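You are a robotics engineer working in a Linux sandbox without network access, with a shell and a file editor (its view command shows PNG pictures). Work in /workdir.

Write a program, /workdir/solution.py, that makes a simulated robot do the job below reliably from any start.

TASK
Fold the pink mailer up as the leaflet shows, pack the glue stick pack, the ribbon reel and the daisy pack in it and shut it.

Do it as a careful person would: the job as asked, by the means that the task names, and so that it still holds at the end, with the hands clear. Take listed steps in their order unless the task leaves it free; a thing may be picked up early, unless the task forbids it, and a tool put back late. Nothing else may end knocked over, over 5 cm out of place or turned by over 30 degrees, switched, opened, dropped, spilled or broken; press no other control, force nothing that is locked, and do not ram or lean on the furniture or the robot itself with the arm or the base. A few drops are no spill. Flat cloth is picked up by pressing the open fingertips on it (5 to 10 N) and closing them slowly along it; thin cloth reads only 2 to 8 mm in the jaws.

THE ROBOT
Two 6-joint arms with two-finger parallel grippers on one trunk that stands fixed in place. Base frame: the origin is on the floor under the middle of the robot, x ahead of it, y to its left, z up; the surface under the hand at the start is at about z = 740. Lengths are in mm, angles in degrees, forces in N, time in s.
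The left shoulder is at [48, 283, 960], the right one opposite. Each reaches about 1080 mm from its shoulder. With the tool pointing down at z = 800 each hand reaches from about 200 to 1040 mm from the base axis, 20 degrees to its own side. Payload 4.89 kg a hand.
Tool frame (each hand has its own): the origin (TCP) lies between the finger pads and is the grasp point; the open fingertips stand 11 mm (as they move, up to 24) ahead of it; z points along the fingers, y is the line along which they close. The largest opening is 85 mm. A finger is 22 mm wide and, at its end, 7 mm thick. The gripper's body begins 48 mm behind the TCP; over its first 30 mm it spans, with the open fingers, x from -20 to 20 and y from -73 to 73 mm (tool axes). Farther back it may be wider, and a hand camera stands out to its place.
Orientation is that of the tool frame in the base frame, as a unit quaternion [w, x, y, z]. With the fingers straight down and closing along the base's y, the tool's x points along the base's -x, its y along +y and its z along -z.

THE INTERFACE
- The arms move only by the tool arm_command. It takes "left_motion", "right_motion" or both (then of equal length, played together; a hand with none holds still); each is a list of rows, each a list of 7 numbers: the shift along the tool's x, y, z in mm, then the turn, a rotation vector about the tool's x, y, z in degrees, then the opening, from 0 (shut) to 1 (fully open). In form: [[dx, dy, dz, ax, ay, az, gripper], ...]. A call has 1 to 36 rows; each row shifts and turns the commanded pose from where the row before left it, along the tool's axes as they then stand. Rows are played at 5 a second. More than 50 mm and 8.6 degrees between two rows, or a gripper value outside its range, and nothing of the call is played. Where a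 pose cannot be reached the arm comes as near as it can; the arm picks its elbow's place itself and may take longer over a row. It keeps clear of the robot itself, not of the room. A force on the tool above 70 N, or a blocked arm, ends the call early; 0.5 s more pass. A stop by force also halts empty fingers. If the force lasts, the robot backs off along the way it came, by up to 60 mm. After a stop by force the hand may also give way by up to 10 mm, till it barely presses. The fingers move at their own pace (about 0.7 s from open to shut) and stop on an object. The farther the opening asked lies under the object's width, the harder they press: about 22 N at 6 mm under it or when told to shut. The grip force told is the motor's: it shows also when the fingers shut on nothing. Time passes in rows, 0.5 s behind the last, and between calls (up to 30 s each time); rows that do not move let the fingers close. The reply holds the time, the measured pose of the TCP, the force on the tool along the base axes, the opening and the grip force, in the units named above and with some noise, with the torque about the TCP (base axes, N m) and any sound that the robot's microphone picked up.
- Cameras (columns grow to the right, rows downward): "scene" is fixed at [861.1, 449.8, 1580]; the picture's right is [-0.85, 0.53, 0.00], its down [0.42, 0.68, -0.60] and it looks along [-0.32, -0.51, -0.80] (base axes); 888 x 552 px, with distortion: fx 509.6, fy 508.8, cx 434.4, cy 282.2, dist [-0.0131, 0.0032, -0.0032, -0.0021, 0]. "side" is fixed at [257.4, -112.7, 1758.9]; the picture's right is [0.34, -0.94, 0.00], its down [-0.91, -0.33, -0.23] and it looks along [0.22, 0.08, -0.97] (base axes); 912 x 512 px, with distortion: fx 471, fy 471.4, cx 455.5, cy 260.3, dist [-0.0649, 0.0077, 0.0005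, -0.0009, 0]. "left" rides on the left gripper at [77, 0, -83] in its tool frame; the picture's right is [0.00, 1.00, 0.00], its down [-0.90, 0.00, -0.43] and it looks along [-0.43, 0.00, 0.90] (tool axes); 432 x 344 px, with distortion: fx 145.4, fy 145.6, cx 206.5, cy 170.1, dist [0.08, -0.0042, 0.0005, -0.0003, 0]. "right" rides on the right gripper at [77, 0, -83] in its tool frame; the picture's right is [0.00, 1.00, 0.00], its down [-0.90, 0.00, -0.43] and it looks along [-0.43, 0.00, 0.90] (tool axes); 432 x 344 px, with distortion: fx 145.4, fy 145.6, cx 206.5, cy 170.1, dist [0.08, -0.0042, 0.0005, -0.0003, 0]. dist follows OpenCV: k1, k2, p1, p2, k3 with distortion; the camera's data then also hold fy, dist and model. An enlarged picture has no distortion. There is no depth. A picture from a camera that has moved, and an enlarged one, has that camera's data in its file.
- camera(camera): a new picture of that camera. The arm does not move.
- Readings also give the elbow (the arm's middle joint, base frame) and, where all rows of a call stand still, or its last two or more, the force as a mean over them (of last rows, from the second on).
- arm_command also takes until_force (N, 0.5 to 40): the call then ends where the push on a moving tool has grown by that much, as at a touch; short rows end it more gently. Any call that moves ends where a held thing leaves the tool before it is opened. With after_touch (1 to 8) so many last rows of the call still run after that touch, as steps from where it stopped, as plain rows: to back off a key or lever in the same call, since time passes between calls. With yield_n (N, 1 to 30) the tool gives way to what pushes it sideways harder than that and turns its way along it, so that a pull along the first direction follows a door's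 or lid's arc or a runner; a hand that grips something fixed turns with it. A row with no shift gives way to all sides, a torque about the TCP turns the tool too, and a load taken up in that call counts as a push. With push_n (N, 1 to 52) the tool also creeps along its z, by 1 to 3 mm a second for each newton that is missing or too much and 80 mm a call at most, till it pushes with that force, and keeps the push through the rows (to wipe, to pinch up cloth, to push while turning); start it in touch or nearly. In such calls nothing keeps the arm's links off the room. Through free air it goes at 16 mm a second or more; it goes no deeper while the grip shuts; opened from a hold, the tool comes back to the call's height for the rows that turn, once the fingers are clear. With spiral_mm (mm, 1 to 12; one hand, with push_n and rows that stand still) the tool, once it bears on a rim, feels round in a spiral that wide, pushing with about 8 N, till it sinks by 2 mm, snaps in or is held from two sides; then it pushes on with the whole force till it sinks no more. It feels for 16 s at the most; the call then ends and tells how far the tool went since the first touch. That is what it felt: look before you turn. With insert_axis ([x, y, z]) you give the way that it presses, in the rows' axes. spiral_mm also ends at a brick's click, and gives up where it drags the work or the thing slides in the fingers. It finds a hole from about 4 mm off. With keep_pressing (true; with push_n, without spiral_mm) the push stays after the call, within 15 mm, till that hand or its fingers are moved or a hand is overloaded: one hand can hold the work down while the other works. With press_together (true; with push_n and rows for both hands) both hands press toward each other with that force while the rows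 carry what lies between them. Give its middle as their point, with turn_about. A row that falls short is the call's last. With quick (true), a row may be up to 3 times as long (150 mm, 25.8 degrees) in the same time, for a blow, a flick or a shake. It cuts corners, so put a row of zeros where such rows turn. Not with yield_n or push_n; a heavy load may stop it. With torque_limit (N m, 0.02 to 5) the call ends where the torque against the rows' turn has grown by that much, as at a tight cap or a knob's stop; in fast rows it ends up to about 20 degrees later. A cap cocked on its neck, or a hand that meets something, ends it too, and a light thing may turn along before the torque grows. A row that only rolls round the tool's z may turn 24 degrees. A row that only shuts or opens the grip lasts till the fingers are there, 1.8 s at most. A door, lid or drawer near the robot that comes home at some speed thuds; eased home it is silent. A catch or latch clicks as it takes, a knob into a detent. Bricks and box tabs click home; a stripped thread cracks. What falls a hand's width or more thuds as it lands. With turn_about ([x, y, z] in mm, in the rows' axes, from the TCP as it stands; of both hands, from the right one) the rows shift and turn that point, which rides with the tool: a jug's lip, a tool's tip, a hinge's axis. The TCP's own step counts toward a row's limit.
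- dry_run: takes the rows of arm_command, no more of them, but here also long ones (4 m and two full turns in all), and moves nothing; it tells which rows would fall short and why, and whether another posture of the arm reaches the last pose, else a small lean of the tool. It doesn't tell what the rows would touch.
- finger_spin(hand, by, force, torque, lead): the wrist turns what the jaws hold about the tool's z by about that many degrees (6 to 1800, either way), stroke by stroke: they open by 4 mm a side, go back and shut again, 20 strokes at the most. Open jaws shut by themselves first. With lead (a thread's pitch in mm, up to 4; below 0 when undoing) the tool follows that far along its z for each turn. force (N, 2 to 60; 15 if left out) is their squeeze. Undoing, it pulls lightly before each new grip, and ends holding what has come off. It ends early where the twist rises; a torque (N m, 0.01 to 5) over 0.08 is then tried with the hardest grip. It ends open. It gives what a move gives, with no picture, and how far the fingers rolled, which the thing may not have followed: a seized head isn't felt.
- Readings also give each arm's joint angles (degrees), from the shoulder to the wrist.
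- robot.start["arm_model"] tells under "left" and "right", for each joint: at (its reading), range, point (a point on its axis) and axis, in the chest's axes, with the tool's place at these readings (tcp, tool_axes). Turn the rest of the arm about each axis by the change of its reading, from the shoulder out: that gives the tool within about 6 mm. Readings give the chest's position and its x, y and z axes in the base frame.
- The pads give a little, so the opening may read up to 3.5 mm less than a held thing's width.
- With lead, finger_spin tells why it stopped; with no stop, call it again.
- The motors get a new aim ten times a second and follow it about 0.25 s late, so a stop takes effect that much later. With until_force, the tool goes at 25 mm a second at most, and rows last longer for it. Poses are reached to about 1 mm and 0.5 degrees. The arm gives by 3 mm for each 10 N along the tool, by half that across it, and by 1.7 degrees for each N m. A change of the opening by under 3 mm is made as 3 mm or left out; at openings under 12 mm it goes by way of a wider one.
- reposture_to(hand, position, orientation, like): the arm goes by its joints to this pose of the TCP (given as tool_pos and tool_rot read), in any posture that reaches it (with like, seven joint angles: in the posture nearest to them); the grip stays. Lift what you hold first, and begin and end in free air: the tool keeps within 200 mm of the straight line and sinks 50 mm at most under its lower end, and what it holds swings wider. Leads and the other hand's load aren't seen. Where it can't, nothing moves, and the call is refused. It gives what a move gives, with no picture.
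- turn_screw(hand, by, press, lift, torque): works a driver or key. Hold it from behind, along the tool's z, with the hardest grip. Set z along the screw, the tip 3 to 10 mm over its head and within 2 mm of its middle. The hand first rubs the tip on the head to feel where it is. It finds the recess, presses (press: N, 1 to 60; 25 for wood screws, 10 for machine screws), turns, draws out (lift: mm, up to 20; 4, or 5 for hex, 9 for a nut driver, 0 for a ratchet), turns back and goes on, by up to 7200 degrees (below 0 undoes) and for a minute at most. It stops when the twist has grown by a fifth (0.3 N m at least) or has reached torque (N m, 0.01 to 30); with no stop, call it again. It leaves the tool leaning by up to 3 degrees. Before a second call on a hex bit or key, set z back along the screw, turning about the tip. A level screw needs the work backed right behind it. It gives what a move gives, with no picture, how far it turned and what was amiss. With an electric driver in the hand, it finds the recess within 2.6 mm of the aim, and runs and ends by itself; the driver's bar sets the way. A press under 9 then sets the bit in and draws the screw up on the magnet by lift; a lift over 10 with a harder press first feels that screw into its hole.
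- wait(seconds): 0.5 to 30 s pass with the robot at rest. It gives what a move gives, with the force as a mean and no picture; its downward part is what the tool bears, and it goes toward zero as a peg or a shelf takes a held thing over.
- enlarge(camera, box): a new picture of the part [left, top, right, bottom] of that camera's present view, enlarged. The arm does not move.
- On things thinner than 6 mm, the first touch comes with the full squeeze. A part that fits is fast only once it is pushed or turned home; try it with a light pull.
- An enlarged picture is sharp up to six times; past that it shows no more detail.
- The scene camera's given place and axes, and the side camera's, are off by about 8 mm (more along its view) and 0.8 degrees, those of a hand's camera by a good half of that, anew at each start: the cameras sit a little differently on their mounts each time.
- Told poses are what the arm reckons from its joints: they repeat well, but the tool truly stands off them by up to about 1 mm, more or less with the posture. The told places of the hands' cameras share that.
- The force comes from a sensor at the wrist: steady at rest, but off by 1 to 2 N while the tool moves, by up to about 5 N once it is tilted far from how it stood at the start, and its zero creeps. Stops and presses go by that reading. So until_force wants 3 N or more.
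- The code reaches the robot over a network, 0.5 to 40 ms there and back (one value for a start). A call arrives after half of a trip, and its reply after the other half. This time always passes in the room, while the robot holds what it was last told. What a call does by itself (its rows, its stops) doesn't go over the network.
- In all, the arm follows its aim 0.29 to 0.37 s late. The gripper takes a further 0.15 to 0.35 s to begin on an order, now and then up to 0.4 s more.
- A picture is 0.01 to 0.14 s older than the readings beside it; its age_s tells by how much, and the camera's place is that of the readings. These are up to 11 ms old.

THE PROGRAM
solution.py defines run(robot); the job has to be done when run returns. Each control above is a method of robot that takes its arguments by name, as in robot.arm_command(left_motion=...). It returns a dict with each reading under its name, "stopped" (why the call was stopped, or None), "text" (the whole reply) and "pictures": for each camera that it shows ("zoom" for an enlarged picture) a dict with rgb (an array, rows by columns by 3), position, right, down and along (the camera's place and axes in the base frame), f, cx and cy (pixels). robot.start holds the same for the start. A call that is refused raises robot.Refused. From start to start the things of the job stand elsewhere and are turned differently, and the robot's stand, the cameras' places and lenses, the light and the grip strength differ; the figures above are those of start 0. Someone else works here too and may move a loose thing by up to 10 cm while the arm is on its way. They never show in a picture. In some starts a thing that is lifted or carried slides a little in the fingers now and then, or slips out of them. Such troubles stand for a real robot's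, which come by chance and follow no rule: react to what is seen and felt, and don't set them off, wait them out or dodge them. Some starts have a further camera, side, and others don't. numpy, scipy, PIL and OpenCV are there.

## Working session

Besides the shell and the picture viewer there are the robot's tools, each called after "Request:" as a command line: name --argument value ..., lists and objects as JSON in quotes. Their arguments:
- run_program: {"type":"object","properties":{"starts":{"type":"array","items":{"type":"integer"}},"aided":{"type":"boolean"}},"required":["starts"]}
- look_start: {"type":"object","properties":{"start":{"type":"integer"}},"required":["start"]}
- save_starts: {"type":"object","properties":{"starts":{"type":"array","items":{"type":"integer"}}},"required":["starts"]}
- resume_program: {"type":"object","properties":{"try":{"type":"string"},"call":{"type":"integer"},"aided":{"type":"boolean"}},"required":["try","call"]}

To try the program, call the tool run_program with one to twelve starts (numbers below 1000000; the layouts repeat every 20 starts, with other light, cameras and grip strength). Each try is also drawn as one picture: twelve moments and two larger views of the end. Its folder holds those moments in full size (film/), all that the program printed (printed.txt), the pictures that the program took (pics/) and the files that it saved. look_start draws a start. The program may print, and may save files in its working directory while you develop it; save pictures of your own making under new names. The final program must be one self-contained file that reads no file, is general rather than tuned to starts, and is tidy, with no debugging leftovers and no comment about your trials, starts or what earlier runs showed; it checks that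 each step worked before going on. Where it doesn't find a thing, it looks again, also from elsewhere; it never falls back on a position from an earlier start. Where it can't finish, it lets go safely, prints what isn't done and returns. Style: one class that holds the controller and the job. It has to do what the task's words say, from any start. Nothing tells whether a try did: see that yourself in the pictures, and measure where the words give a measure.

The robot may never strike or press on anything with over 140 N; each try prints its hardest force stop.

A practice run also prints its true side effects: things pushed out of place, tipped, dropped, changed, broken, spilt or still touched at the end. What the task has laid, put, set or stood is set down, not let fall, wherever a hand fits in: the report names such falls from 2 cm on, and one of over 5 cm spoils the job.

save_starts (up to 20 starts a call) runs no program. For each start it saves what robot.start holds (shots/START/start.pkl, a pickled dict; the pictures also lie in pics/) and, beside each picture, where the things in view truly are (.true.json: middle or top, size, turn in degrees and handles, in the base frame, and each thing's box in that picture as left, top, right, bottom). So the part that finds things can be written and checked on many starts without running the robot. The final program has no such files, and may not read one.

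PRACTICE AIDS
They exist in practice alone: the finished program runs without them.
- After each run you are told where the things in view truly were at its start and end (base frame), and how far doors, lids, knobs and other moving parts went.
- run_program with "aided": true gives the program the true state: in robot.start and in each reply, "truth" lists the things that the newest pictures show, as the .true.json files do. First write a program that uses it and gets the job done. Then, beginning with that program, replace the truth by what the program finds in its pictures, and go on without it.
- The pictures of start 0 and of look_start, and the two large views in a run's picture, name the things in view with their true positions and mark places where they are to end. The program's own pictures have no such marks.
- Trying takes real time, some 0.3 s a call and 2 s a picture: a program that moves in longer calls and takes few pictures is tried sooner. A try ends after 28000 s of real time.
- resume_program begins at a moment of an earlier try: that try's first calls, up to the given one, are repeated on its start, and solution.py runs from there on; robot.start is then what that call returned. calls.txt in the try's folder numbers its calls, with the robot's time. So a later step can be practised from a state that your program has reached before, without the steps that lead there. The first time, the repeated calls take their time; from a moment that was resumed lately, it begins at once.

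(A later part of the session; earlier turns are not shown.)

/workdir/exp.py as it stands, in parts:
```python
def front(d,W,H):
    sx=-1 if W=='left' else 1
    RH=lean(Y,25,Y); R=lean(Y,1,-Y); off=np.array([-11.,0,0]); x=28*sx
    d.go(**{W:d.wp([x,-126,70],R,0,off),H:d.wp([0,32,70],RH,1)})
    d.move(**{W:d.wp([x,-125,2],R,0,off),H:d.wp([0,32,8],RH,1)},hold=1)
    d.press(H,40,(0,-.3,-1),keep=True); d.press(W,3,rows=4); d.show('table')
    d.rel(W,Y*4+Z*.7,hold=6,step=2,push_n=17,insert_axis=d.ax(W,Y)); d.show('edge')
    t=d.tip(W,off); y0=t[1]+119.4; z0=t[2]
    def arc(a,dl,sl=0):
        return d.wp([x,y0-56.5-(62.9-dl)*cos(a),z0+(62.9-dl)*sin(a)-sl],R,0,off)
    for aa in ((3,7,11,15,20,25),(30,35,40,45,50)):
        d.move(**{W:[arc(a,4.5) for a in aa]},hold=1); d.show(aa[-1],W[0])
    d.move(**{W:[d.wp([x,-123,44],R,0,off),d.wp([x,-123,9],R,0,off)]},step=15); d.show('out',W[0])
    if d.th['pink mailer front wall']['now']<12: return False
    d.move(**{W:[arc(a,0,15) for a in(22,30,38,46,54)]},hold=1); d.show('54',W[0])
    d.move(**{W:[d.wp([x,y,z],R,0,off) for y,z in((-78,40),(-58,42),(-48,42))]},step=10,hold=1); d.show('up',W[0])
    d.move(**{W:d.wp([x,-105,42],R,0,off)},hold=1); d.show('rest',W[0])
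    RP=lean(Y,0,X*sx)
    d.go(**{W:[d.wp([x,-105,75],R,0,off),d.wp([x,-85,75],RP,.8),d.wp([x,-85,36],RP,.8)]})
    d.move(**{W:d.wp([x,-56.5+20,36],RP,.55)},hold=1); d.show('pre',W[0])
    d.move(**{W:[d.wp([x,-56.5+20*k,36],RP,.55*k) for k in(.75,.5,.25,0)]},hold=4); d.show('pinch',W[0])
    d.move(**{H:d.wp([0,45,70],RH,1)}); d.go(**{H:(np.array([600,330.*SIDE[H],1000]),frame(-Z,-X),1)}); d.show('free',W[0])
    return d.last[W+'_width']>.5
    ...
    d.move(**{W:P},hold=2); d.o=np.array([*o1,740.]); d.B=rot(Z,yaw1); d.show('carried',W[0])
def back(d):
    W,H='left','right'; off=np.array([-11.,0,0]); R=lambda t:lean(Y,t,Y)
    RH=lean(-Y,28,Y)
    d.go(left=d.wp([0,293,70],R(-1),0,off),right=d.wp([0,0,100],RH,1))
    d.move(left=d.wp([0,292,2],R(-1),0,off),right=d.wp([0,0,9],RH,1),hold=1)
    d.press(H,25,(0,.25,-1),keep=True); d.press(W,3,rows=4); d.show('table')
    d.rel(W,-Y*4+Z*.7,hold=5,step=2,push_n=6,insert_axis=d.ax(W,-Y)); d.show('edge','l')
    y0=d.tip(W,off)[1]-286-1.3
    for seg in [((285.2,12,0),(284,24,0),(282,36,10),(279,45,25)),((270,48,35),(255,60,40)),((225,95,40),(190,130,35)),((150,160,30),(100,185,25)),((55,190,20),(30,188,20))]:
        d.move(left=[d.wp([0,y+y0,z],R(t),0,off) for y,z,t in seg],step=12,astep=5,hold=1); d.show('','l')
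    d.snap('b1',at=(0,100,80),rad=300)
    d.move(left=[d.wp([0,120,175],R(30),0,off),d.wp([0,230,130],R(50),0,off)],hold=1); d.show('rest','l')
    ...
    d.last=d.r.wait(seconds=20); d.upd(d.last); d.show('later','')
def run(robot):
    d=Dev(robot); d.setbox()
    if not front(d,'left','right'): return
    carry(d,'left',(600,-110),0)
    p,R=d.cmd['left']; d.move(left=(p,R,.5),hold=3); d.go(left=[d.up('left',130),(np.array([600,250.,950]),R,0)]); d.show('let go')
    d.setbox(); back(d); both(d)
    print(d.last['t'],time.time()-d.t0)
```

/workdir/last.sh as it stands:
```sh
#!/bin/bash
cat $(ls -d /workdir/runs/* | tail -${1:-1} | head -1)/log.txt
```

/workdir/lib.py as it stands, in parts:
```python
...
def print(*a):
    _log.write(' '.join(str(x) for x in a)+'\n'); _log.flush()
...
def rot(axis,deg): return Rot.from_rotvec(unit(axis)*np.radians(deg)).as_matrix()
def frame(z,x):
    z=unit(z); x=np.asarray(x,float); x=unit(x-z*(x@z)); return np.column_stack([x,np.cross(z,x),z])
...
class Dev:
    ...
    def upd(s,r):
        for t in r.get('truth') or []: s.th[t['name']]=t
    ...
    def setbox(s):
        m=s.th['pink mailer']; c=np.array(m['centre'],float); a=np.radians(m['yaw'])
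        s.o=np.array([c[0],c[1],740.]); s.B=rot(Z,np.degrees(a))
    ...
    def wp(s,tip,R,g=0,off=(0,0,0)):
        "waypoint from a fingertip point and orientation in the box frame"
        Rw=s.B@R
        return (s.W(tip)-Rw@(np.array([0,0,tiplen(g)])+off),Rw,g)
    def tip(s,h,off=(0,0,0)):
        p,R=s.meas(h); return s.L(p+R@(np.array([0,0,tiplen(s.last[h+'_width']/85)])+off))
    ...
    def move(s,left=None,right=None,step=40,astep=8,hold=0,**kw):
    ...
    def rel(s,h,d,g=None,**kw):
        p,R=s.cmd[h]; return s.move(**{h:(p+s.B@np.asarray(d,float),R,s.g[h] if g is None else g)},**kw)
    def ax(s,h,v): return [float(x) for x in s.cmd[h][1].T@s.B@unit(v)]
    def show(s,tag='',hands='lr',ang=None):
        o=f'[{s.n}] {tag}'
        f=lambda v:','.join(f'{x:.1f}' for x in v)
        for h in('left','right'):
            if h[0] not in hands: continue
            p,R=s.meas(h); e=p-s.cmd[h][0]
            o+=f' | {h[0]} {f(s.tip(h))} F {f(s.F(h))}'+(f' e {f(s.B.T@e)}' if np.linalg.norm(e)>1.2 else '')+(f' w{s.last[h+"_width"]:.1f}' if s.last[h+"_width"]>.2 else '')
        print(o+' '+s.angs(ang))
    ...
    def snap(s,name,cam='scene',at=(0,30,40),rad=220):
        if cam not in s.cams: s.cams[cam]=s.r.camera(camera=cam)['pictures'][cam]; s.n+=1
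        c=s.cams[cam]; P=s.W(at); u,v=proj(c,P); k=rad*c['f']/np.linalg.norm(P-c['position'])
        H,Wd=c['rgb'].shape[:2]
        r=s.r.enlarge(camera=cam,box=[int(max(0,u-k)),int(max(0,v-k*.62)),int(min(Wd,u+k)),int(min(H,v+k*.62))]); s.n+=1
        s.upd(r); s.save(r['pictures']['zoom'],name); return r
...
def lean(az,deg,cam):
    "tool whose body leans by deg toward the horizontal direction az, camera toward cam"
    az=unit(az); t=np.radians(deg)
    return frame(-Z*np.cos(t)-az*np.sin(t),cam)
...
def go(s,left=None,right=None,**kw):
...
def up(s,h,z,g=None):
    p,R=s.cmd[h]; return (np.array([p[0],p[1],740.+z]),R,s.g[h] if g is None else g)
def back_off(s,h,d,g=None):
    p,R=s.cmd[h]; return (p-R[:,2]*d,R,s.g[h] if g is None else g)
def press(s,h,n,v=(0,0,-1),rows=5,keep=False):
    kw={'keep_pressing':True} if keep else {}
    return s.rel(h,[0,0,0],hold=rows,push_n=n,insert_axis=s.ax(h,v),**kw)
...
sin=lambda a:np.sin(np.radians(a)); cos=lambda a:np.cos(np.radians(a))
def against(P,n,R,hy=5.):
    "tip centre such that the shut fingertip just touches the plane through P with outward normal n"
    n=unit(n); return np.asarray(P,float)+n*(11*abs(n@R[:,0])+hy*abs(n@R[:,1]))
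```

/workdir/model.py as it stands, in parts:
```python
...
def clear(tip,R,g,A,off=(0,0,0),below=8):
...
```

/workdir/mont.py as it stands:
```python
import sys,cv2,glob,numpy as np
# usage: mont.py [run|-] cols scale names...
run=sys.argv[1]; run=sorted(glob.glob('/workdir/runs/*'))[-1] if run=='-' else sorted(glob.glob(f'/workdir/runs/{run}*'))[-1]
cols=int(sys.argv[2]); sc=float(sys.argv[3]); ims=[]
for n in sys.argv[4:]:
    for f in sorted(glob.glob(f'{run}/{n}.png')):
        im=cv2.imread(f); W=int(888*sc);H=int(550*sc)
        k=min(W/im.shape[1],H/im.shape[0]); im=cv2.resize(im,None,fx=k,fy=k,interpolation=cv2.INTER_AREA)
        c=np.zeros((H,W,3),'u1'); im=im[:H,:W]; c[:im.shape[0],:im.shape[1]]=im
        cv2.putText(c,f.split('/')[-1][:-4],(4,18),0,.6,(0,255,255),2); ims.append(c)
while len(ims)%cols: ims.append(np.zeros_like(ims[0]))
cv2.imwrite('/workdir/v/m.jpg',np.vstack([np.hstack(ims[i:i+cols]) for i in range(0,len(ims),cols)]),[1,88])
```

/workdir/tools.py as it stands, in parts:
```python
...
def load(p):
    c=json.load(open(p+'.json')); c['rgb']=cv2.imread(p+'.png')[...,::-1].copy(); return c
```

Request:
run_program --starts '[14]' --aided true

```text
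start 14: the program ran to its end; ended at 165 s after 50 calls; force stops 0; side effects: kit box flap is still touched; picture: runs/018_start14/film.png
truly, at the start (base frame, mm): pink mailer middle [551.0, -69.0, 741.0], turned -92.0 degrees; glue stick pack middle [592.0, 287.0, 748.0], turned 16.0 degrees; pink mailer inside top [555.0, -69.0, 743.0], turned -92.0 degrees; ribbon reel middle [499.0, -401.0, 749.0], turned 79.0 degrees; daisy pack middle [617.0, -387.0, 749.0], turned 105.0 degrees; pink mailer left back ear middle [643.0, 48.0, 741.0], turned to 0.0 degrees (shut 90.0, open 0.0); pink mailer left outer wall middle [557.0, 61.0, 741.0], turned to -0.0 degrees (shut 90.0, open 0.0); pink mailer left wall top middle [558.0, 96.0, 741.0], turned to 0.0 degrees (shut 90.0, open 0.0); pink mailer left lid wing middle [731.0, 34.0, 741.0], turned to 0.0 degrees (shut 90.0, open 0.0); pink mailer left inner wall middle [560.0, 130.0, 741.0], turned to 0.0 degrees (shut 90.0, open 0.0); pink mailer back wall middle [640.0, -72.0, 741.0], turned to -0.0 degrees (shut 90.0, open 0.0); pink mailer right inner wall middle [543.0, -268.0, 741.0], turned to 0.0 degrees (shut 90.0, open 0.0); pink mailer lid middle [726.0, -76.0, 741.0], turned to -0.0 degrees (shut 90.0, open 0.0); pink mailer right wall top middle [545.0, -234.0, 741.0], turned to 0.0 degrees (shut 90.0, open 0.0); pink mailer left front ear middle [470.0, 55.0, 741.0], turned to -0.0 degrees (shut 90.0, open 0.0); pink mailer right outer wall middle [546.0, -199.0, 741.0], turned to -0.0 degrees (shut 90.0, open 0.0)
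truly, at the end (base frame, mm): pink mailer middle [556.0, -141.0, 742.0], turned -4.0 degrees; glue stick pack middle [592.0, 287.0, 748.0], turned 16.0 degrees; pink mailer inside top [556.0, -137.0, 744.0], turned -4.0 degrees; ribbon reel middle [499.0, -401.0, 749.0], turned 79.0 degrees; daisy pack middle [617.0, -387.0, 749.0], turned 105.0 degrees; pink mailer right lid wing middle [675.0, -6.0, 825.0], turned to 0.3 degrees (shut 90.0, open 0.0); pink mailer right front ear middle [671.0, -227.0, 762.0], turned to -0.0 degrees (shut 90.0, open 0.0); pink mailer lid middle [565.0, 0.0, 824.0], turned to 8.7 degrees (shut 90.0, open 0.0); pink mailer front wall middle [551.0, -220.0, 763.0], turned to 43.4 degrees (shut 90.0, open 0.0); pink mailer right outer wall middle [686.0, -149.0, 742.0], turned to 0.4 degrees (shut 90.0, open 0.0); pink mailer back wall middle [561.0, -60.0, 763.0], turned to 39.0 degrees (shut 90.0, open 0.0); pink mailer right back ear middle [681.0, -69.0, 762.0], turned to 0.4 degrees (shut 90.0, open 0.0); pink mailer right wall top middle [720.0, -151.0, 743.0], turned to -0.0 degrees (shut 90.0, open 0.0); pink mailer tuck flap middle [568.0, 55.0, 886.0], turned to 0.9 degrees (shut 90.0, open 0.0); pink mailer right inner wall middle [755.0, -153.0, 743.0], turned to -0.0 degrees (shut 90.0, open 0.0); pink mailer left lid wing middle [455.0, 7.0, 825.0], turned to 0.1 degrees (shut 90.0, open 0.0)
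truly, parts that move: pink mailer left back ear turns from 90 (shut) to 0 (open) degrees: 0 at the start, 0 to 0.2 on the way, 0.1 at the end; pink mailer left outer wall turns from 90 (shut) to 0 (open) degrees: -0 at the start, -0 to 0.2 on the way, 0.2 at the end; pink mailer left wall top turns from 90 (shut) to 0 (open) degrees: 0 at the start, 0 to 0 on the way, -0 at the end; pink mailer left lid wing turns from 90 (shut) to 0 (open) degrees: 0 at the start, 0 to 0.1 on the way, 0.1 at the end; pink mailer left inner wall turns from 90 (shut) to 0 (open) degrees: 0 at the start, 0 to 0 on the way, -0 at the end; pink mailer back wall turns from 90 (shut) to 0 (open) degrees: -0 at the start, -0 to 82.7 on the way, 39 at the end; pink mailer right inner wall turns from 90 (shut) to 0 (open) degrees: 0 at the start, 0 to 0 on the way, -0 at the end; pink mailer lid turns from 90 (shut) to 0 (open) degrees: -0 at the start, -0 to 24.6 on the way, 8.7 at the end
```

```bash
cd /workdir; ./last.sh; python3 mont.py - 2 0.8 b1 over fail
```

```text
[4] table | l -27.8,-136.3,-0.3 F -1.0,-0.0,2.2 | r -0.2,31.6,6.2 F 3.2,1.6,41.3 e 0.5,1.5,9.4 w85.5 box 0,0,1,0d,0 
[5] edge | l -27.9,-129.5,0.0 F -0.1,-16.4,5.4 e -0.0,-3.6,1.7 | r -0.2,31.7,6.2 F 2.9,2.6,40.4 e 0.5,1.6,9.4 w85.5 box -0,1,1,0d,0 
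[6] 25 | l -28.8,-124.0,24.1 F -1.5,-18.3,1.9 e -0.8,-4.3,-0.4 box -1,1,1,-1d,0 FW=23
[7] 50 | l -28.5,-106.9,48.2 F -4.8,-14.6,10.8 e -0.5,-2.9,3.6 box -1,1,1,-1d,0 FW=50
[8] out | l -28.3,-131.5,10.1 F -0.8,-0.1,0.3 box -1,1,1,-1d,0 FW=21
[9] 54 | l -27.6,-106.3,36.0 F -1.1,-8.3,3.8 e 0.4,-2.6,0.3 box -1,1,1,-1d,0 FW=51
[10] up | l -27.7,-60.5,41.1 F 0.6,-5.0,-0.7 e 0.4,-1.3,-1.1 box -1,1,1,-1d,0 FW=100
[11] rest | l -28.1,-115.8,41.8 F -0.4,0.1,-0.6 box -1,1,1,-1d,0 FW=48
[13] pre | l -27.6,-36.8,37.6 F -0.7,-7.3,4.4 e 0.3,-0.6,1.5 w47.2 box -1,1,1,-1d,0 FW=85
   resync left [ 0.3  0.7 -1.5]
[14] pinch | l -27.8,-55.6,34.4 F -1.8,1.4,-0.6 w3.2 box -1,1,2,-1d,0 FW=89
[16] free | l -27.7,-55.4,35.1 F -0.2,-0.6,1.4 w2.8 box -1,1,2,0d,0 FW=89
[17] carried | l -27.7,-55.6,35.3 F 0.0,0.2,0.7 w3.2 box -1,1,2,0d,0 FW=89
   resync left [-0.8  1.2 -0.7]
[19] let go | l -1.2,361.3,185.3 F -0.1,0.1,-0.1 | r 1.2,-219.0,248.9 F -0.6,-0.1,0.2 e 1.2,1.0,-0.2 w85.2 box -1,24,2,-1d,0 FW=49
[23] table | l -0.0,302.5,-0.3 F -0.6,0.1,2.2 | r 1.1,1.3,7.0 F -3.1,-6.4,23.2 e -0.8,-2.3,5.9 w85.5 box 0,0,1,0d,0 FW=49
[24] edge | l 0.2,297.2,-0.2 F -0.1,3.2,2.6 box 0,0,1,0d,0 FW=49
[25]  | l 0.2,289.5,41.1 F 0.7,7.3,0.0 e 0.1,1.7,0.7 box 0,0,1,0d,0 BW=5 FW=49 L=8 TF=3
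[26]  | l -0.5,262.2,53.0 F 1.3,2.1,-1.7 box 0,-2,1,0d,0 BW=12 FW=48 L=10 TF=3
[27]  | l -0.5,198.3,125.5 F 2.0,4.0,0.4 e -0.6,0.5,1.7 box 1,-2,1,0d,0 BW=29 FW=48 L=23 TF=3
[28]  | l -1.9,108.8,181.5 F 0.3,1.7,-1.6 box 1,-2,1,0d,0 BW=60 FW=48 L=25 TF=1
[29]  | l 0.2,39.3,184.0 F 1.1,2.1,-0.8 box 1,-2,1,0d,0 BW=83 FW=48 L=23 TF=1
[31] rest | l 0.8,236.9,121.6 F 1.2,-0.1,-1.8 box 1,-2,1,0d,0 BW=35 FW=48 L=10 TF=1
[33] outside | l 25.6,130.0,42.2 F 1.6,0.7,-1.8 | r 25.2,-110.3,38.4 F 0.0,-2.3,2.0 box -8,-8,3,-1d,2 BW=34 FW=29 L=10 TF=1
[34] 85 | l 25.9,69.0,44.6 F 1.7,1.5,-2.2 | r 25.3,-69.3,43.9 F -0.5,-2.5,0.2 box -12,-49,7,-2d,5 BW=37 FW=37 L=10 TF=1
[35] 115 | l 25.9,41.3,42.4 F 1.5,0.9,-1.6 | r 25.5,-41.3,42.9 F -0.2,-2.8,1.1 box -16,-66,7,-2d,6 BW=39 FW=37 L=10 TF=1
[36] 130 | l 25.7,30.4,36.8 F 1.4,1.3,-1.3 | r 25.2,-30.5,36.4 F -0.7,-3.5,0.4 box -19,-54,11,0d,9 BW=42 FW=34 L=7 TF=1
[37] 140 | l 26.0,25.8,32.9 F 1.4,1.6,-1.5 | r 25.6,-26.1,33.0 F -0.1,-3.8,1.5 box -20,-50,14,0d,12 BW=41 FW=36 L=7 TF=1
[38] 145 | l 25.9,23.7,31.2 F 1.0,1.1,-1.5 | r 25.4,-24.3,31.3 F -0.1,-4.0,0.9 box -19,-48,15,0d,14 BW=40 FW=37 L=7 TF=1
[40] rest 0 t=94.2 box -19,-48,4,-1d,2 BW=39 FW=37 L=8 TF=1
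[41] held | l 26.1,24.1,30.9 F 1.1,1.8,-1.3 e 1.1,0.6,-0.2 | r 25.3,-23.7,31.1 F -0.4,-3.9,0.9 box -27,-48,15,0d,13 BW=41 FW=39 L=7 TF=1
[42] rest 5 t=104.3 box -26,-50,4,-1d,2 BW=39 FW=39 L=8 TF=1
[43] held | l 26.1,23.9,30.9 F 1.5,1.0,-1.5 e 1.1,0.4,-0.2 | r 25.2,-23.5,31.8 F 0.5,-4.2,1.5 box -35,-49,14,0d,13 BW=41 FW=41 L=7 TF=1
[44] rest 10 t=119.5 box -33,-51,3,-2d,2 BW=39 FW=41 L=8 TF=1
[45] held | l 26.1,23.3,31.3 F 1.4,1.6,-1.1 e 1.2,-0.2,0.3 | r 25.2,-23.6,31.4 F -0.2,-4.1,2.3 box -45,-51,14,1d,13 BW=42 FW=43 L=8 TF=1
[46] rest 20 t=144.6 box -42,-56,2,-3d,1 BW=39 FW=43 L=8 TF=1
[46] later box -42,-56,2,-3d,1 BW=39 FW=43 L=9 TF=1
165.2 312.3459928035736
```

View /workdir/v/m.jpg

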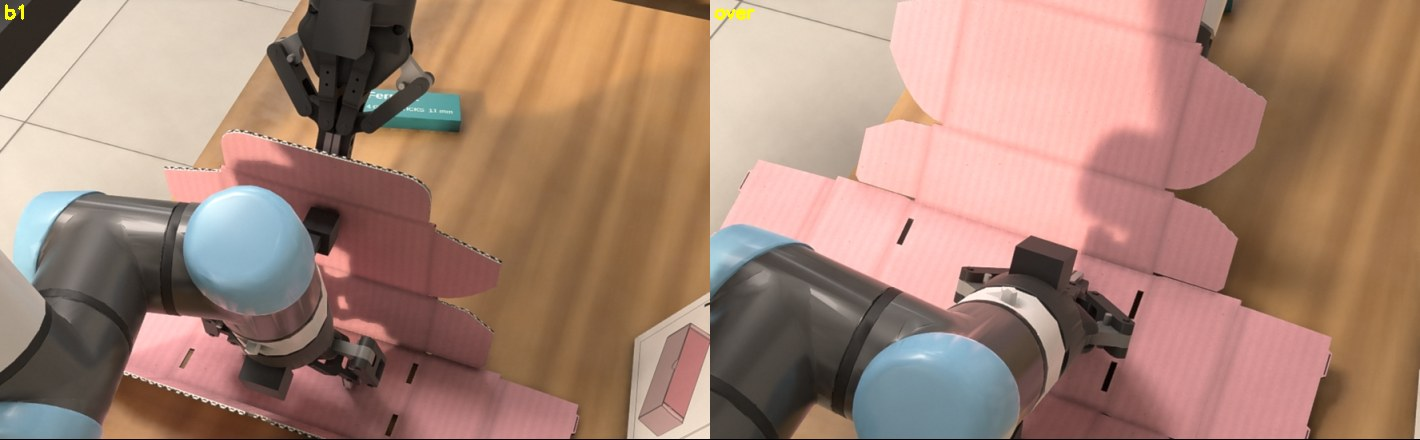

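View /workdir/runs/018_start14/film.png

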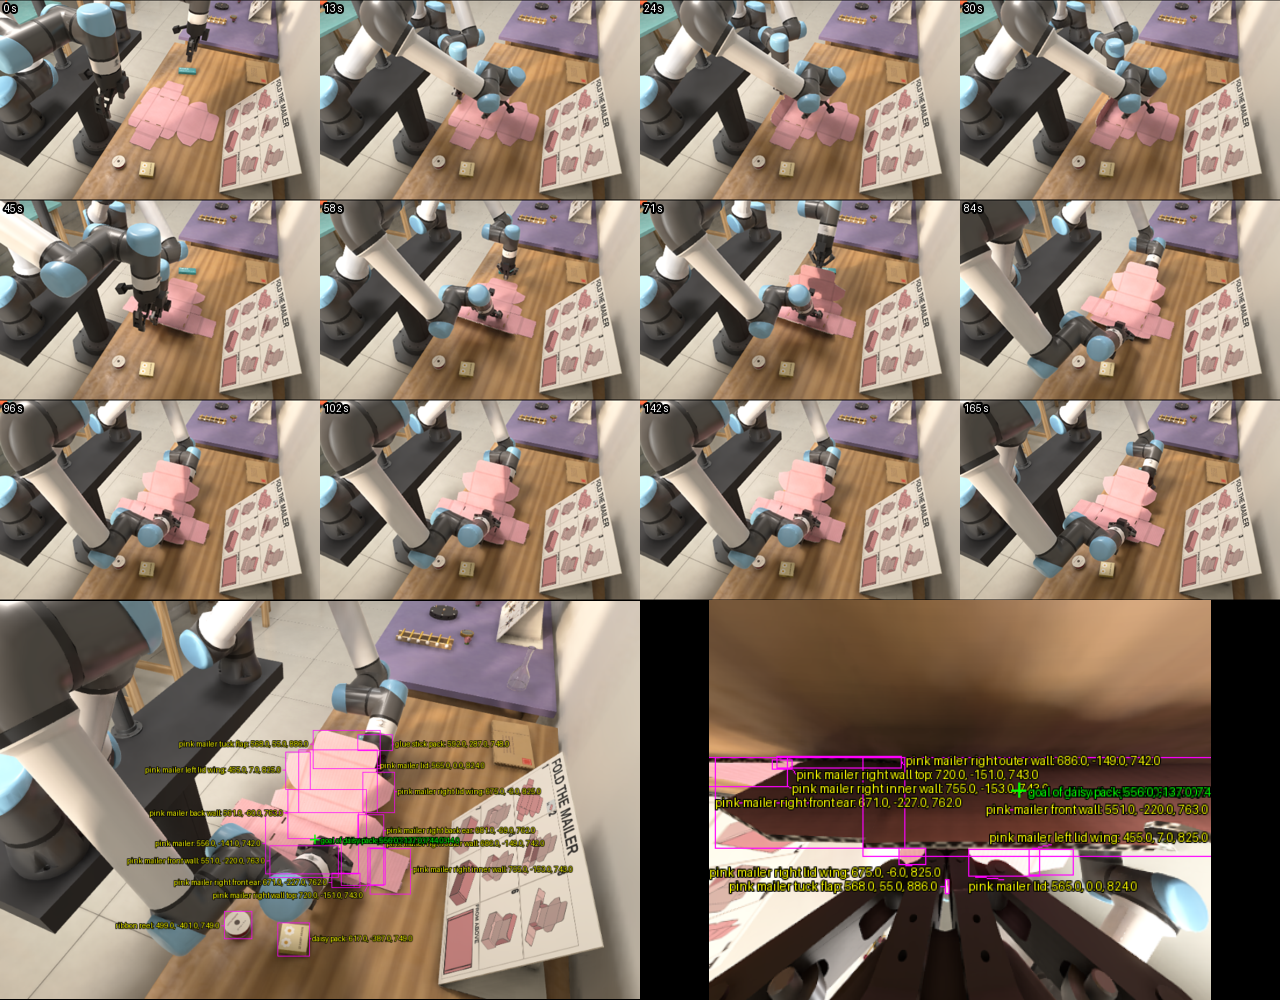

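```bash
cd /workdir; python3 - <<'E'
import sys; sys.path.insert(0,'/workdir')
from model import *
for t,y in((45,-38),(48,-40),(42,-42)):
    R=lean(-Y,t,-Y); tip=[0,y,3+11*sin(t)]
    for A in({'FW':45,'BW':130},{'FW':30,'BW':140}): print(t,y,A,clear(tip,R,1,A,below=12))
R=lean(Y,45,Y)
for a,r in((65,205),(72,160),(80,110),(90,50),(110,44),(140,44)):
    n=np.array([0,sin(a),-cos(a)]); tip=against(np.array([0,56.5+r*cos(a),1.5+r*sin(a)])+1.5*n,n,R); print(a,r,tip,clear(tip,R,0,{'BW':a},below=12))
E
head -20 runs/018_start14/calls.txt | tail -6
```

```text
45 -38 {'FW': 45, 'BW': 130} palm-FW:-1 inner-FW:-1 pad-base:0 pad-table:3 knuckle-FW:3 link-FW:4 back-base:6 pad-FW:7 back-table:9 back-FW:9
45 -38 {'FW': 30, 'BW': 140} block-TF:-11 block-L:-7 pad-base:0 base-TF:2 pad-table:3 back-base:6 inner-FW:7 pad-FW:7 back-table:9 back-FW:9 link-FW:12
48 -40 {'FW': 45, 'BW': 130} palm-FW:-6 inner-FW:-6 knuckle-FW:-2 pad-base:0 link-FW:0 pad-table:3 pad-FW:4 back-base:6 back-FW:6 cam-table:6 back-table:9
48 -40 {'FW': 30, 'BW': 140} block-TF:-4 block-L:-3 pad-base:0 pad-table:3 inner-FW:4 back-base:6 pad-FW:6 cam-table:6 back-FW:8 back-table:9 link-FW:9 palm-FW:9 knuckle-FW:10 base-TF:11
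42 -42 {'FW': 45, 'BW': 130} inner-FW:-2 palm-FW:-1 pad-base:0 knuckle-FW:3 pad-table:3 link-FW:3 pad-FW:4 back-base:6 back-FW:6 back-table:9
42 -42 {'FW': 30, 'BW': 140} block-TF:-13 block-L:-7 base-TF:-3 pad-base:0 pad-table:3 pad-FW:4 back-base:6 inner-FW:6 back-FW:7 back-table:9 link-FW:12
65 205 [  0.   153.86 182.29] pad-TF:0 back-TF:4
72 160 [  0.   116.69 150.18] pad-L:0 pad-TF:3 back-L:5 back-TF:5 inner-TF:10
80 110 [  0.    85.95 108.  ] pad-L:0 back-L:5
90 50 [ 0.   65.78 51.5 ] pad-BW:0 pad-L:3 back-BW:6 back-L:6
110 44 [ 0.   47.23 44.95] pad-BW:0 back-BW:6 pad-L:7 back-L:10
140 44 [ 0.   24.37 31.67] pad-BW:0 back-BW:6 pad-L:7
15 33.2 s arm_command
16 39.0 s arm_command
17 43.3 s arm_command
18 45.4 s arm_command
19 48.5 s arm_command
20 52.8 s arm_command
```

```bash
cd /workdir; python3 - <<'E'
s=open('/workdir/exp.py').read()
a=s.index("def back(d)")
open('/workdir/steps.py','w').write(s[:a]+'''def swing_front(d,W,a0,a1):
    p,R=d.cmd[W]; c=d.W([0,-56.5,1.5]); ax=d.B@-X; n=int(abs(a1-a0)/8)+1
    d.move(**{W:[(c+rot(ax,a)@(p-c),rot(ax,a)@R,0) for a in np.linspace(0,a1-a0,n+1)[1:]]})
def let_go(d,W):
    swing_front(d,W,90,52); p,R=d.cmd[W]; d.move(**{W:(p,R,.3)},hold=2); d.move(**{W:d.back_off(W,70)}); d.show('let go',W[0])
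def back(d):
    W,H='left','right'; off=np.array([-11.,0,0]); R=lambda t:lean(Y,t,Y)
    RH=lean(-Y,46,-Y)
    d.go(left=[d.up(W,150),d.wp([0,293,110],R(-1),0,off),d.wp([0,293,60],R(-1),0,off)])
    d.go(right=[d.wp([0,-70,110],RH,1),d.wp([0,-43,60],RH,1)])
    d.move(left=d.wp([0,292,2],R(-1),0,off),right=d.wp([0,-43,13],RH,1),hold=1,step=20)
    d.press(H,22,(0,.3,-1),keep=True); d.press(W,3,rows=4); d.show('table')
    d.rel(W,-Y*4+Z*.7,hold=5,step=2,push_n=6,insert_axis=d.ax(W,-Y)); d.show('edge','l')
    y0=d.tip(W,off)[1]-286
    def arc(a,r,t,dl=0): return d.wp([0,56.5+y0+(r-dl)*cos(a),(r-dl)*sin(a)],R(t),0,off)
    def on(a,r):
        n=np.array([0,sin(a),-cos(a)]); return d.wp(against(np.array([0,56.5+y0+r*cos(a),1.5+r*sin(a)])+1.5*n,n,R(45)),R(45),0)
    for seg in [[arc(3,229.5,-1,1.4),arc(6,229.5,0,1.4),arc(9,229.5,12,1.4),arc(12,229.5,28,1.5)],[arc(14,226,42),arc(17,218,50),arc(22,212,50)],[arc(30,210,50),arc(42,210,48)],[arc(54,210,45),arc(66,208,45)],[on(73,160),on(80,110)],[on(86,75),on(92,50)],[on(105,44),on(120,44)],[on(130,44),on(140,44)],[on(146,44)]]:
        d.move(left=seg,step=15,astep=6,hold=1); d.show('','l')
    d.snap('b1',at=(0,0,80),rad=300)
    for w in(0,5,10,20,30):
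        if w: d.move(left=[on(a,44) for a in(100,120,135,144)],step=15); d.last=d.r.wait(seconds=w); d.upd(d.last); d.show('held')
        d.move(left=[on(a,44) for a in(130,110,90,65)],step=15,hold=1); d.show(f'rest {w} t={d.last["t"]}','l')
    d.last=d.r.wait(seconds=20); d.upd(d.last); d.show('later','')
''')
open('/workdir/exp.py','w').write('''def run(robot):
    d=Dev(robot); d.o=np.array([600,-110,740.]); d.g['left']=0
    let_go(d,'left'); d.setbox(); back(d)
    print(d.last['t'],time.time()-d.t0)
''')
E
cat mk.sh; echo 'cd /workdir; cat lib.py steps.py ${1:-exp.py} > solution.py; python3 -m py_compile solution.py' > mk.sh; ./mk.sh
```

```text
#!/bin/bash
cat /workdir/lib.py /workdir/${1:-exp.py} > /workdir/solution.py; python3 -m py_compile /workdir/solution.py
```

Request:
resume_program --try "018_start14" --call 17 --aided true

```text
start 14: the program ran to its end; ended at 44 s after 3 calls; force stops 0; side effects: kit box front is still touched; picture: runs/019_start14/film.png
truly, at the start (base frame, mm): pink mailer middle [551.0, -69.0, 741.0], turned -92.0 degrees; glue stick pack middle [592.0, 287.0, 748.0], turned 16.0 degrees; pink mailer inside top [555.0, -69.0, 743.0], turned -92.0 degrees; ribbon reel middle [499.0, -401.0, 749.0], turned 79.0 degrees; daisy pack middle [617.0, -387.0, 749.0], turned 105.0 degrees; pink mailer left back ear middle [643.0, 48.0, 741.0], turned to 0.0 degrees (shut 90.0, open 0.0); pink mailer left outer wall middle [557.0, 61.0, 741.0], turned to -0.0 degrees (shut 90.0, open 0.0); pink mailer left wall top middle [558.0, 96.0, 741.0], turned to 0.0 degrees (shut 90.0, open 0.0); pink mailer left lid wing middle [731.0, 34.0, 741.0], turned to 0.0 degrees (shut 90.0, open 0.0); pink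 mailer left inner wall middle [560.0, 130.0, 741.0], turned to 0.0 degrees (shut 90.0, open 0.0); pink mailer back wall middle [640.0, -72.0, 741.0], turned to -0.0 degrees (shut 90.0, open 0.0); pink mailer right inner wall middle [543.0, -268.0, 741.0], turned to 0.0 degrees (shut 90.0, open 0.0); pink mailer lid middle [726.0, -76.0, 741.0], turned to -0.0 degrees (shut 90.0, open 0.0); pink mailer right wall top middle [545.0, -234.0, 741.0], turned to 0.0 degrees (shut 90.0, open 0.0); pink mailer left front ear middle [470.0, 55.0, 741.0], turned to -0.0 degrees (shut 90.0, open 0.0); pink mailer right outer wall middle [546.0, -199.0, 741.0], turned to -0.0 degrees (shut 90.0, open 0.0)
truly, at the end (base frame, mm): pink mailer middle [599.0, -109.0, 742.0], turned 0.0 degrees; glue stick pack middle [592.0, 287.0, 748.0], turned 16.0 degrees; pink mailer inside top [599.0, -105.0, 744.0], turned 0.0 degrees; ribbon reel middle [499.0, -401.0, 749.0], turned 79.0 degrees; daisy pack middle [617.0, -387.0, 749.0], turned 105.0 degrees; pink mailer front wall middle [599.0, -170.0, 773.0], turned to 80.7 degrees (shut 90.0, open 0.0); pink mailer left front ear middle [479.0, -170.0, 773.0], turned to -0.0 degrees (shut 90.0, open 0.0); pink mailer left outer wall middle [469.0, -108.0, 743.0], turned to 0.1 degrees (shut 90.0, open 0.0); pink mailer right front ear middle [719.0, -170.0, 772.0], turned to -0.0 degrees (shut 90.0, open 0.0); pink mailer left wall top middle [434.0, -108.0, 743.0], turned to -0.0 degrees (shut 90.0, open 0.0); pink mailer back wall middle [599.0, -20.0, 742.0], turned to 0.3 degrees (shut 90.0, open 0.0); pink mailer right outer wall middle [729.0, -109.0, 742.0], turned to 0.4 degrees (shut 90.0, open 0.0); pink mailer left back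 ear middle [479.0, -22.0, 742.0], turned to 0.1 degrees (shut 90.0, open 0.0); pink mailer left inner wall middle [400.0, -108.0, 743.0], turned to -0.0 degrees (shut 90.0, open 0.0); pink mailer right wall top middle [764.0, -109.0, 742.0], turned to -0.0 degrees (shut 90.0, open 0.0); pink mailer right back ear middle [719.0, -22.0, 742.0], turned to 0.4 degrees (shut 90.0, open 0.0)
truly, parts that move: pink mailer left back ear turns from 90 (shut) to 0 (open) degrees: 0 at the start, 0 to 0.1 on the way, 0.1 at the end; pink mailer left outer wall turns from 90 (shut) to 0 (open) degrees: -0 at the start, -0 to 0.1 on the way, 0.1 at the end; pink mailer left wall top turns from 90 (shut) to 0 (open) degrees: 0 at the start, 0 to 0 on the way, -0 at the end; pink mailer left lid wing turns from 90 (shut) to 0 (open) degrees: 0 at the start, 0 to 0 on the way, 0 at the end; pink mailer left inner wall turns from 90 (shut) to 0 (open) degrees: 0 at the start, 0 to 0 on the way, -0 at the end; pink mailer back wall turns from 90 (shut) to 0 (open) degrees: -0 at the start, -0 to 0.6 on the way, 0.3 at the end; pink mailer right inner wall turns from 90 (shut) to 0 (open) degrees: 0 at the start, 0 to 0 on the way, 0 at the end; pink mailer lid turns from 90 (shut) to 0 (open) degrees: -0 at the start, -0 to -0 on the way, 0 at the end
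```

```bash
cd /workdir; ./last.sh; python3 mont.py - 2 0.8 b1 fail
```

```text
   * {'left hand out of reach, approached as far as the arm can': 'row 2 (row 2: the arm would meet the other arm; short by 7.0 mm and 7.0 degrees)'}
```

```bash
cd /workdir; cat > arms.py <<'E'
"""kinematic stand-in for the robot: integrates rows and checks the arms' clearances"""
import numpy as np, pickle
from scipy.spatial.transform import Rotation as Rot
SIDE={'left':1,'right':-1}; Z=np.array([0,0,1.])
def links(h,p,R):
    s=SIDE[h]; z=R[:,2]; Pw=p-242*z; S=np.array([60,420.*s,960]); w=(Pw-S)[:2]
    a=np.arctan2(w[1],w[0])+s*np.arcsin(min(1,134/np.linalg.norm(w)))
    u=np.array([np.cos(a),np.sin(a),0]); n=np.array([-np.sin(a),np.cos(a),0]); o=n*s
    a6=np.cross(z,n); sing=np.linalg.norm(a6); a6/=sing
    W2=Pw-100*a6; W1=W2+127*o; r=(W1-S)@u; hz=W1[2]-960; D=np.hypot(r,hz)
    c=(D*D-425**2-392**2)/(2*425*392); el=np.degrees(np.arccos(np.clip(c,-1,1)))
    up=np.arctan2(hz,r)+np.arccos(np.clip((D*D+425**2-392**2)/(2*425*D),-1,1))
    E=S+425*(np.cos(up)*u+np.sin(up)*Z)
    x0=np.cross(n,z)/sing; roll=np.degrees(np.arctan2(np.cross(x0,R[:,0])@z,x0@R[:,0]))
    C={'base':(S-Z*150,S+Z*10,62),'shoulder':(S,S-o*150,62),'upper':(S-o*138,E-o*138,50),'elbow':(E-o*150,E,58),'fore':(E-7*o,W1,42),
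       'w1':(W1+o*15,W2,42),'w2':(W2-a6*20,Pw,42),'w3':(Pw-z*20,p-z*135,40),'hand':(p-z*135,p-z*80,38),
       'kn':(p-z*70-R[:,1]*55,p-z*70+R[:,1]*55,18),'fing':(p-z*70,p+z*10,14),'cam':(p-z*110+R[:,0]*40,p-z*96+R[:,0]*80,16)}
    return C,dict(elbow=el if c<1 else -(D-817),roll=roll,sing=np.degrees(np.arcsin(sing)),W1=W1,W2=W2)
T=np.linspace(0,1,12)[:,None]
def seg(a,b):
    P=a[0]+(a[1]-a[0])*T; d=b[1]-b[0]; t=np.clip((P-b[0])@d/(d@d),0,1)
    return np.linalg.norm(P-b[0]-t[:,None]*d,axis=1).min()-a[2]-b[2]
def check(poses,edge=None):
    C={};I={}
    for h in poses: C[h],I[h]=links(h,*poses[h])
    out={}
    out['arms']=min((seg(a,b),i+'/'+j) for i,a in C['left'].items() for j,b in C['right'].items())
    for h in C:
        far=['w1','w2','w3','hand','kn','fing','cam']
        out[h[0]+'self']=min((seg(C[h][i],C[h][j]),i+'/'+j) for i in far for j in('base','shoulder','upper'))
        out[h[0]+'hand']=min((seg(C[h][i],C[h]['fore']),i) for i in('hand','kn','cam','fing'))
        body=[(np.array([60,-420,770.]),np.array([60,420,770.]),75),(np.array([0,0,0.]),np.array([0,0,1800.]),70)]
        out[h[0]+'body']=min((seg(C[h][i],b),i) for i in far+['fore'] for b in body)
        out[h[0]+'table']=min((min(C[h][i][0][2],C[h][i][1][2])-C[h][i][2]-740,i) for i in('w1','w2','w3','fore'))
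        out[h[0]+'elbow']=(min(I[h]['elbow']-2,164-I[h]['elbow']),''); out[h[0]+'roll']=(175-abs(I[h]['roll']),''); out[h[0]+'sing']=(I[h]['sing'],'')
        if edge is not None:
            nrm=np.array([-np.cos(np.radians(36)),0,np.sin(np.radians(36))]); f=np.array([edge+460,0,740.])
            best=(999,'')
            for i,c in C[h].items():
                for P in c[:2]:
                    v=P-f; s=np.clip(v@np.array([nrm[2],0,-nrm[0]]),0,330); q=f+s*np.array([nrm[2],0,-nrm[0]]); q[1]=P[1]
                    best=min(best,(np.linalg.norm(P-q)-c[2],i))
            out[h[0]+'leaf']=best
    out['wall']=min((min(c[0][1],c[1][1])-c[2]+700,i) for i,c in C['right'].items())
    return out
LIM=dict(arms=45,self=40,hand=20,body=40,table=25,elbow=12,roll=2,sing=18,leaf=20,wall=40)
class Fake:
    class Refused(Exception): pass
    def __init__(s,start,edge=None,truth=None):
        s.start=dict(pickle.load(open(f'/workdir/shots/{start}/start.pkl','rb'))); s.pose={}; s.w={}; s.t=0; s.n=0; s.edge=edge; s.worst={}; s.tag=''
        s.start['truth']=truth or []
        for h in SIDE:
            q=s.start[h+'_tool_rot']; s.pose[h]=(np.array(s.start[h+'_tool_pos']),Rot.from_quat([*q[1:],q[0]]).as_matrix()); s.w[h]=85.
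    def reply(s):
        r={'stopped':None,'t':s.t,'text':'','pictures':{'zoom':s.start['pictures']['scene'],'scene':s.start['pictures']['scene']}}
        for h,(p,R) in s.pose.items():
            q=Rot.from_matrix(R).as_quat(); r[h+'_tool_pos']=list(p); r[h+'_tool_rot']=[q[3],*q[:3]]; r[h+'_contact_force']=[0,0,0]; r[h+'_width']=max(s.w[h],3); r[h+'_moment']=[0,0,0]
        return r
    def arm_command(s,left_motion=None,right_motion=None,**kw):
        M={h:m for h,m in(('left',left_motion),('right',right_motion)) if m}; n=len(next(iter(M.values()))); s.n+=1
        assert 1<=n<=36 and all(len(m)==n for m in M.values())
        for i in range(n):
            moved=False
            for h,m in M.items():
                r=np.array(m[i]); p,R=s.pose[h]; k=3 if kw.get('quick') else 1
                assert np.linalg.norm(r[:3])<=50*k and (np.linalg.norm(r[3:6])<=8.6*k or (np.linalg.norm(r[3:5])<1e-6 and abs(r[5])<=24)) and 0<=r[6]<=1,r
                s.pose[h]=(p+R@r[:3],R@Rot.from_rotvec(np.radians(r[3:6])).as_matrix()); s.w[h]=85*r[6]; moved|=bool(np.abs(r[:6]).max()>.3)
            if moved and (i%2 or i==n-1):
                for k,(v,w) in check(s.pose,s.edge).items():
                    lim=LIM.get(k) or LIM[k[1:]]
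                    if v<lim and v<s.worst.get((s.tag,k),(1e9,))[0]: s.worst[s.tag,k]=(v,w,s.n)
        s.t+=.2*n+.5; return s.reply()
    def wait(s,seconds): s.t+=seconds; s.n+=1; return s.reply()
    def camera(s,**k): s.n+=1; return s.reply()
    enlarge=camera
    def report(s): return '; '.join(f'{t}:{k}={v:.0f} {w} #{n}' for (t,k),(v,w,n) in s.worst.items())
E
python3 - <<'E'
import sys; sys.path.insert(0,'/workdir')
from model import *; import arms
# the case that fell short, and the known body limit
R=rot(X,8)@lean(Y,0,-X); tip=np.array([572,-171,775]); p=tip-R[:,2]*24
print(arms.check({'left':(p,R),'right':(np.array([600,-330.,1000]),frame(-Z,-X))})['arms'])
R=lean(Y,0,-X); print(arms.check({'left':(p,R),'right':(np.array([600,-330.,1000]),frame(-Z,-X))})['arms'])
for y in(0,50,100):
  for t in(15,21,30):
    R=lean(-X,t,-X); o=arms.check({'left':(np.array([320,y,740])-R[:,2]*24,R),'right':(np.array([600,-430.,1000]),frame(-Z,-X))}); print(y,t,{k:(round(v[0]),v[1]) for k,v in o.items() if k in('lself','lbody','lelbow','lhand')})
E
grep -l "robot's body" runs/*/log.txt runs/*/printed.txt; grep -h -B2 "robot's body" runs/*/log.txt runs/*/printed.txt | cut -c1-220 | head -8
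```

```text
(np.float64(13.021381644086958), 'w3/kn')
(np.float64(46.88881379403955), 'w3/kn')
0 15 {'lself': (190, 'w2/upper'), 'lhand': (100, 'hand'), 'lbody': (74, 'cam'), 'lelbow': (34, '')}
0 21 {'lself': (184, 'w2/upper'), 'lhand': (93, 'hand'), 'lbody': (61, 'cam'), 'lelbow': (32, '')}
0 30 {'lself': (179, 'w2/upper'), 'lhand': (82, 'hand'), 'lbody': (42, 'w2'), 'lelbow': (30, '')}
50 15 {'lself': (156, 'w2/upper'), 'lhand': (101, 'hand'), 'lbody': (74, 'cam'), 'lelbow': (26, '')}
50 21 {'lself': (148, 'w2/upper'), 'lhand': (95, 'hand'), 'lbody': (61, 'cam'), 'lelbow': (25, '')}
50 30 {'lself': (142, 'w2/upper'), 'lhand': (84, 'hand'), 'lbody': (44, 'cam'), 'lelbow': (23, '')}
100 15 {'lself': (118, 'w2/upper'), 'lhand': (102, 'hand'), 'lbody': (74, 'cam'), 'lelbow': (19, '')}
100 21 {'lself': (110, 'w2/upper'), 'lhand': (97, 'hand'), 'lbody': (61, 'cam'), 'lelbow': (18, '')}
100 30 {'lself': (103, 'w2/upper'), 'lhand': (87, 'hand'), 'lbody': (44, 'cam'), 'lelbow': (16, '')}
runs/008_start11/log.txt
0 about tool y 0 [-259.62  -89.8    -9.71] [-0.  -0.2  0.4] 0.0 [ 0. -0. -1.]
0 about tool y 10 [-260.35  -90.79    0.37] [-0.1 -0.2  0.3] 0.0 [-0.18  0.   -0.98]
   * {'left hand out of reach, approached as far as the arm can': "row 9 (row 9: the arm would meet the robot's body; short by 0.0 mm and 0.0 degrees)"}
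0 about tool y 20 [-259.86  -89.58    7.22] [-0.1 -0.2  0.2] 0.0 [-0.34  0.   -0.94]
   * {'left hand out of reach, approached as far as the arm can': "row 1 (row 1: the arm would meet the robot's body; short by 3.0 mm and 6.0 degrees)"}
   * {'left hand out of reach, approached as far as the arm can': "row 1 (row 1: the arm would meet the robot's body; short by 13.0 mm and 0.0 degrees)"}
   * {'left hand out of reach, approached as far as the arm can': "row 1 (row 1: the arm would meet the robot's body; short by 0.0 mm and 0.0 degrees)"}
0 about tool y 35 [-260.5   -90.21   26.59] [ 0.1  0.2 -0.4] 0.0 [-0.36  0.   -0.93]
```

```bash
cd /workdir; sed -i 's/LIM=dict(arms=45,self=40,hand=20,body=40/LIM=dict(arms=50,self=40,hand=20,body=75/' arms.py
cat >> lib.py <<'E'
def park(h,g=0): return (np.array([450,410.*SIDE[h],1000]),frame(-Z,-X),g)
E
sed -i "s/(np.array(\[600,330.\*SIDE\[H\],1000\]),frame(-Z,-X),1)/park(H,1)/" steps.py
sed -i "s/    let_go(d,'left')/    d.go(right=park('right',1)); let_go(d,'left')/" exp.py
cat > dry.py <<'E'
import sys,os,json,glob; sys.path.insert(0,'/workdir'); import arms,numpy as np
# usage: dry.py start x y yaw edge [try call]
os.chdir('/tmp'); G={}; exec(open('/workdir/solution.py').read(),G)
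st,x,y,yaw,edge=map(float,sys.argv[1:6])
truth=[{'name':'pink mailer','centre':[x,y,741],'yaw':yaw},{'name':'pink mailer front wall','now':50}]
f=arms.Fake(int(st),edge,truth)
for n in('front','carry','let_go','back','ear','side','overfold_front','pinch_front','wing','shut','pack'):
    if n in G:
        def w(fn,n):
            def g(*a,**k): f.tag=n; return fn(*a,**k)
            return g
        G[n]=w(G[n],n)
G['run'](f); print(f.t,f.n,f.report()); print(''.join(l for l in open('/tmp/log.txt') if '!' in l))
E
./mk.sh; python3 dry.py 14 600 -110 0 410
```

```text
141.60000000000002 34 let_go:lelbow=-144  #4; back:lelbow=-107  #5
/workdir/arms.py:18: RuntimeWarning: invalid value encountered in arcsin
  return C,dict(elbow=el if c<1 else -(D-817),roll=roll,sing=np.degrees(np.arcsin(sing)),W1=W1,W2=W2)
```

Request:
resume_program --try "018_start14" --call 17 --aided true

```text
start 14: the program ran to its end; ended at 47 s after 4 calls; force stops 0; side effects: kit box front is still touched; picture: runs/020_start14/film.png
truly, at the start (base frame, mm): pink mailer middle [551.0, -69.0, 741.0], turned -92.0 degrees; glue stick pack middle [592.0, 287.0, 748.0], turned 16.0 degrees; pink mailer inside top [555.0, -69.0, 743.0], turned -92.0 degrees; ribbon reel middle [499.0, -401.0, 749.0], turned 79.0 degrees; daisy pack middle [617.0, -387.0, 749.0], turned 105.0 degrees; pink mailer left back ear middle [643.0, 48.0, 741.0], turned to 0.0 degrees (shut 90.0, open 0.0); pink mailer left outer wall middle [557.0, 61.0, 741.0], turned to -0.0 degrees (shut 90.0, open 0.0); pink mailer left wall top middle [558.0, 96.0, 741.0], turned to 0.0 degrees (shut 90.0, open 0.0); pink mailer left lid wing middle [731.0, 34.0, 741.0], turned to 0.0 degrees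 (shut 90.0, open 0.0); pink mailer left inner wall middle [560.0, 130.0, 741.0], turned to 0.0 degrees (shut 90.0, open 0.0); pink mailer back wall middle [640.0, -72.0, 741.0], turned to -0.0 degrees (shut 90.0, open 0.0); pink mailer right inner wall middle [543.0, -268.0, 741.0], turned to 0.0 degrees (shut 90.0, open 0.0); pink mailer lid middle [726.0, -76.0, 741.0], turned to -0.0 degrees (shut 90.0, open 0.0); pink mailer right wall top middle [545.0, -234.0, 741.0], turned to 0.0 degrees (shut 90.0, open 0.0); pink mailer left front ear middle [470.0, 55.0, 741.0], turned to -0.0 degrees (shut 90.0, open 0.0); pink mailer right outer wall middle [546.0, -199.0, 741.0], turned to -0.0 degrees (shut 90.0, open 0.0)
truly, at the end (base frame, mm): pink mailer middle [598.0, -109.0, 742.0], turned 0.0 degrees; glue stick pack middle [592.0, 287.0, 748.0], turned 16.0 degrees; pink mailer inside top [599.0, -105.0, 744.0], turned 0.0 degrees; ribbon reel middle [499.0, -401.0, 749.0], turned 79.0 degrees; daisy pack middle [617.0, -387.0, 749.0], turned 105.0 degrees; pink mailer front wall middle [598.0, -183.0, 769.0], turned to 55.2 degrees (shut 90.0, open 0.0); pink mailer left front ear middle [478.0, -182.0, 768.0], turned to -0.0 degrees (shut 90.0, open 0.0); pink mailer left outer wall middle [468.0, -108.0, 743.0], turned to 0.0 degrees (shut 90.0, open 0.0); pink mailer right front ear middle [718.0, -182.0, 767.0], turned to -0.0 degrees (shut 90.0, open 0.0); pink mailer left wall top middle [434.0, -108.0, 743.0], turned to -0.0 degrees (shut 90.0, open 0.0); pink mailer back wall middle [599.0, -20.0, 742.0], turned to 0.4 degrees (shut 90.0, open 0.0); pink mailer right outer wall middle [728.0, -109.0, 742.0], turned to 0.4 degrees (shut 90.0, open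 0.0); pink mailer left inner wall middle [399.0, -108.0, 743.0], turned to -0.0 degrees (shut 90.0, open 0.0); pink mailer left back ear middle [479.0, -22.0, 742.0], turned to 0.1 degrees (shut 90.0, open 0.0); pink mailer right wall top middle [763.0, -109.0, 742.0], turned to -0.0 degrees (shut 90.0, open 0.0); pink mailer right back ear middle [719.0, -22.0, 742.0], turned to 0.4 degrees (shut 90.0, open 0.0)
truly, parts that move: pink mailer left back ear turns from 90 (shut) to 0 (open) degrees: 0 at the start, 0 to 0.1 on the way, 0.1 at the end; pink mailer left outer wall turns from 90 (shut) to 0 (open) degrees: -0 at the start, -0 to 0.1 on the way, 0 at the end; pink mailer left wall top turns from 90 (shut) to 0 (open) degrees: 0 at the start, 0 to 0 on the way, -0 at the end; pink mailer left lid wing turns from 90 (shut) to 0 (open) degrees: 0 at the start, 0 to 0 on the way, 0 at the end; pink mailer left inner wall turns from 90 (shut) to 0 (open) degrees: 0 at the start, 0 to 0 on the way, -0 at the end; pink mailer back wall turns from 90 (shut) to 0 (open) degrees: -0 at the start, -0 to 0.5 on the way, 0.4 at the end; pink mailer right inner wall turns from 90 (shut) to 0 (open) degrees: 0 at the start, 0 to 0 on the way, 0 at the end; pink mailer lid turns from 90 (shut) to 0 (open) degrees: -0 at the start, -0 to -0 on the way, -0 at the end
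```

```bash
cd /workdir; sed -i 's/np.arcsin(sing)/np.arcsin(min(1,sing))/' arms.py; ./last.sh; python3 mont.py - 2 0.8 b1 fail
```

```text
   * {'left hand out of reach, approached as far as the arm can': 'row 5 (row 5: joint 3 at its end (1 is at the shoulder); short by 5.0 mm and 4.0 degrees)'}
```

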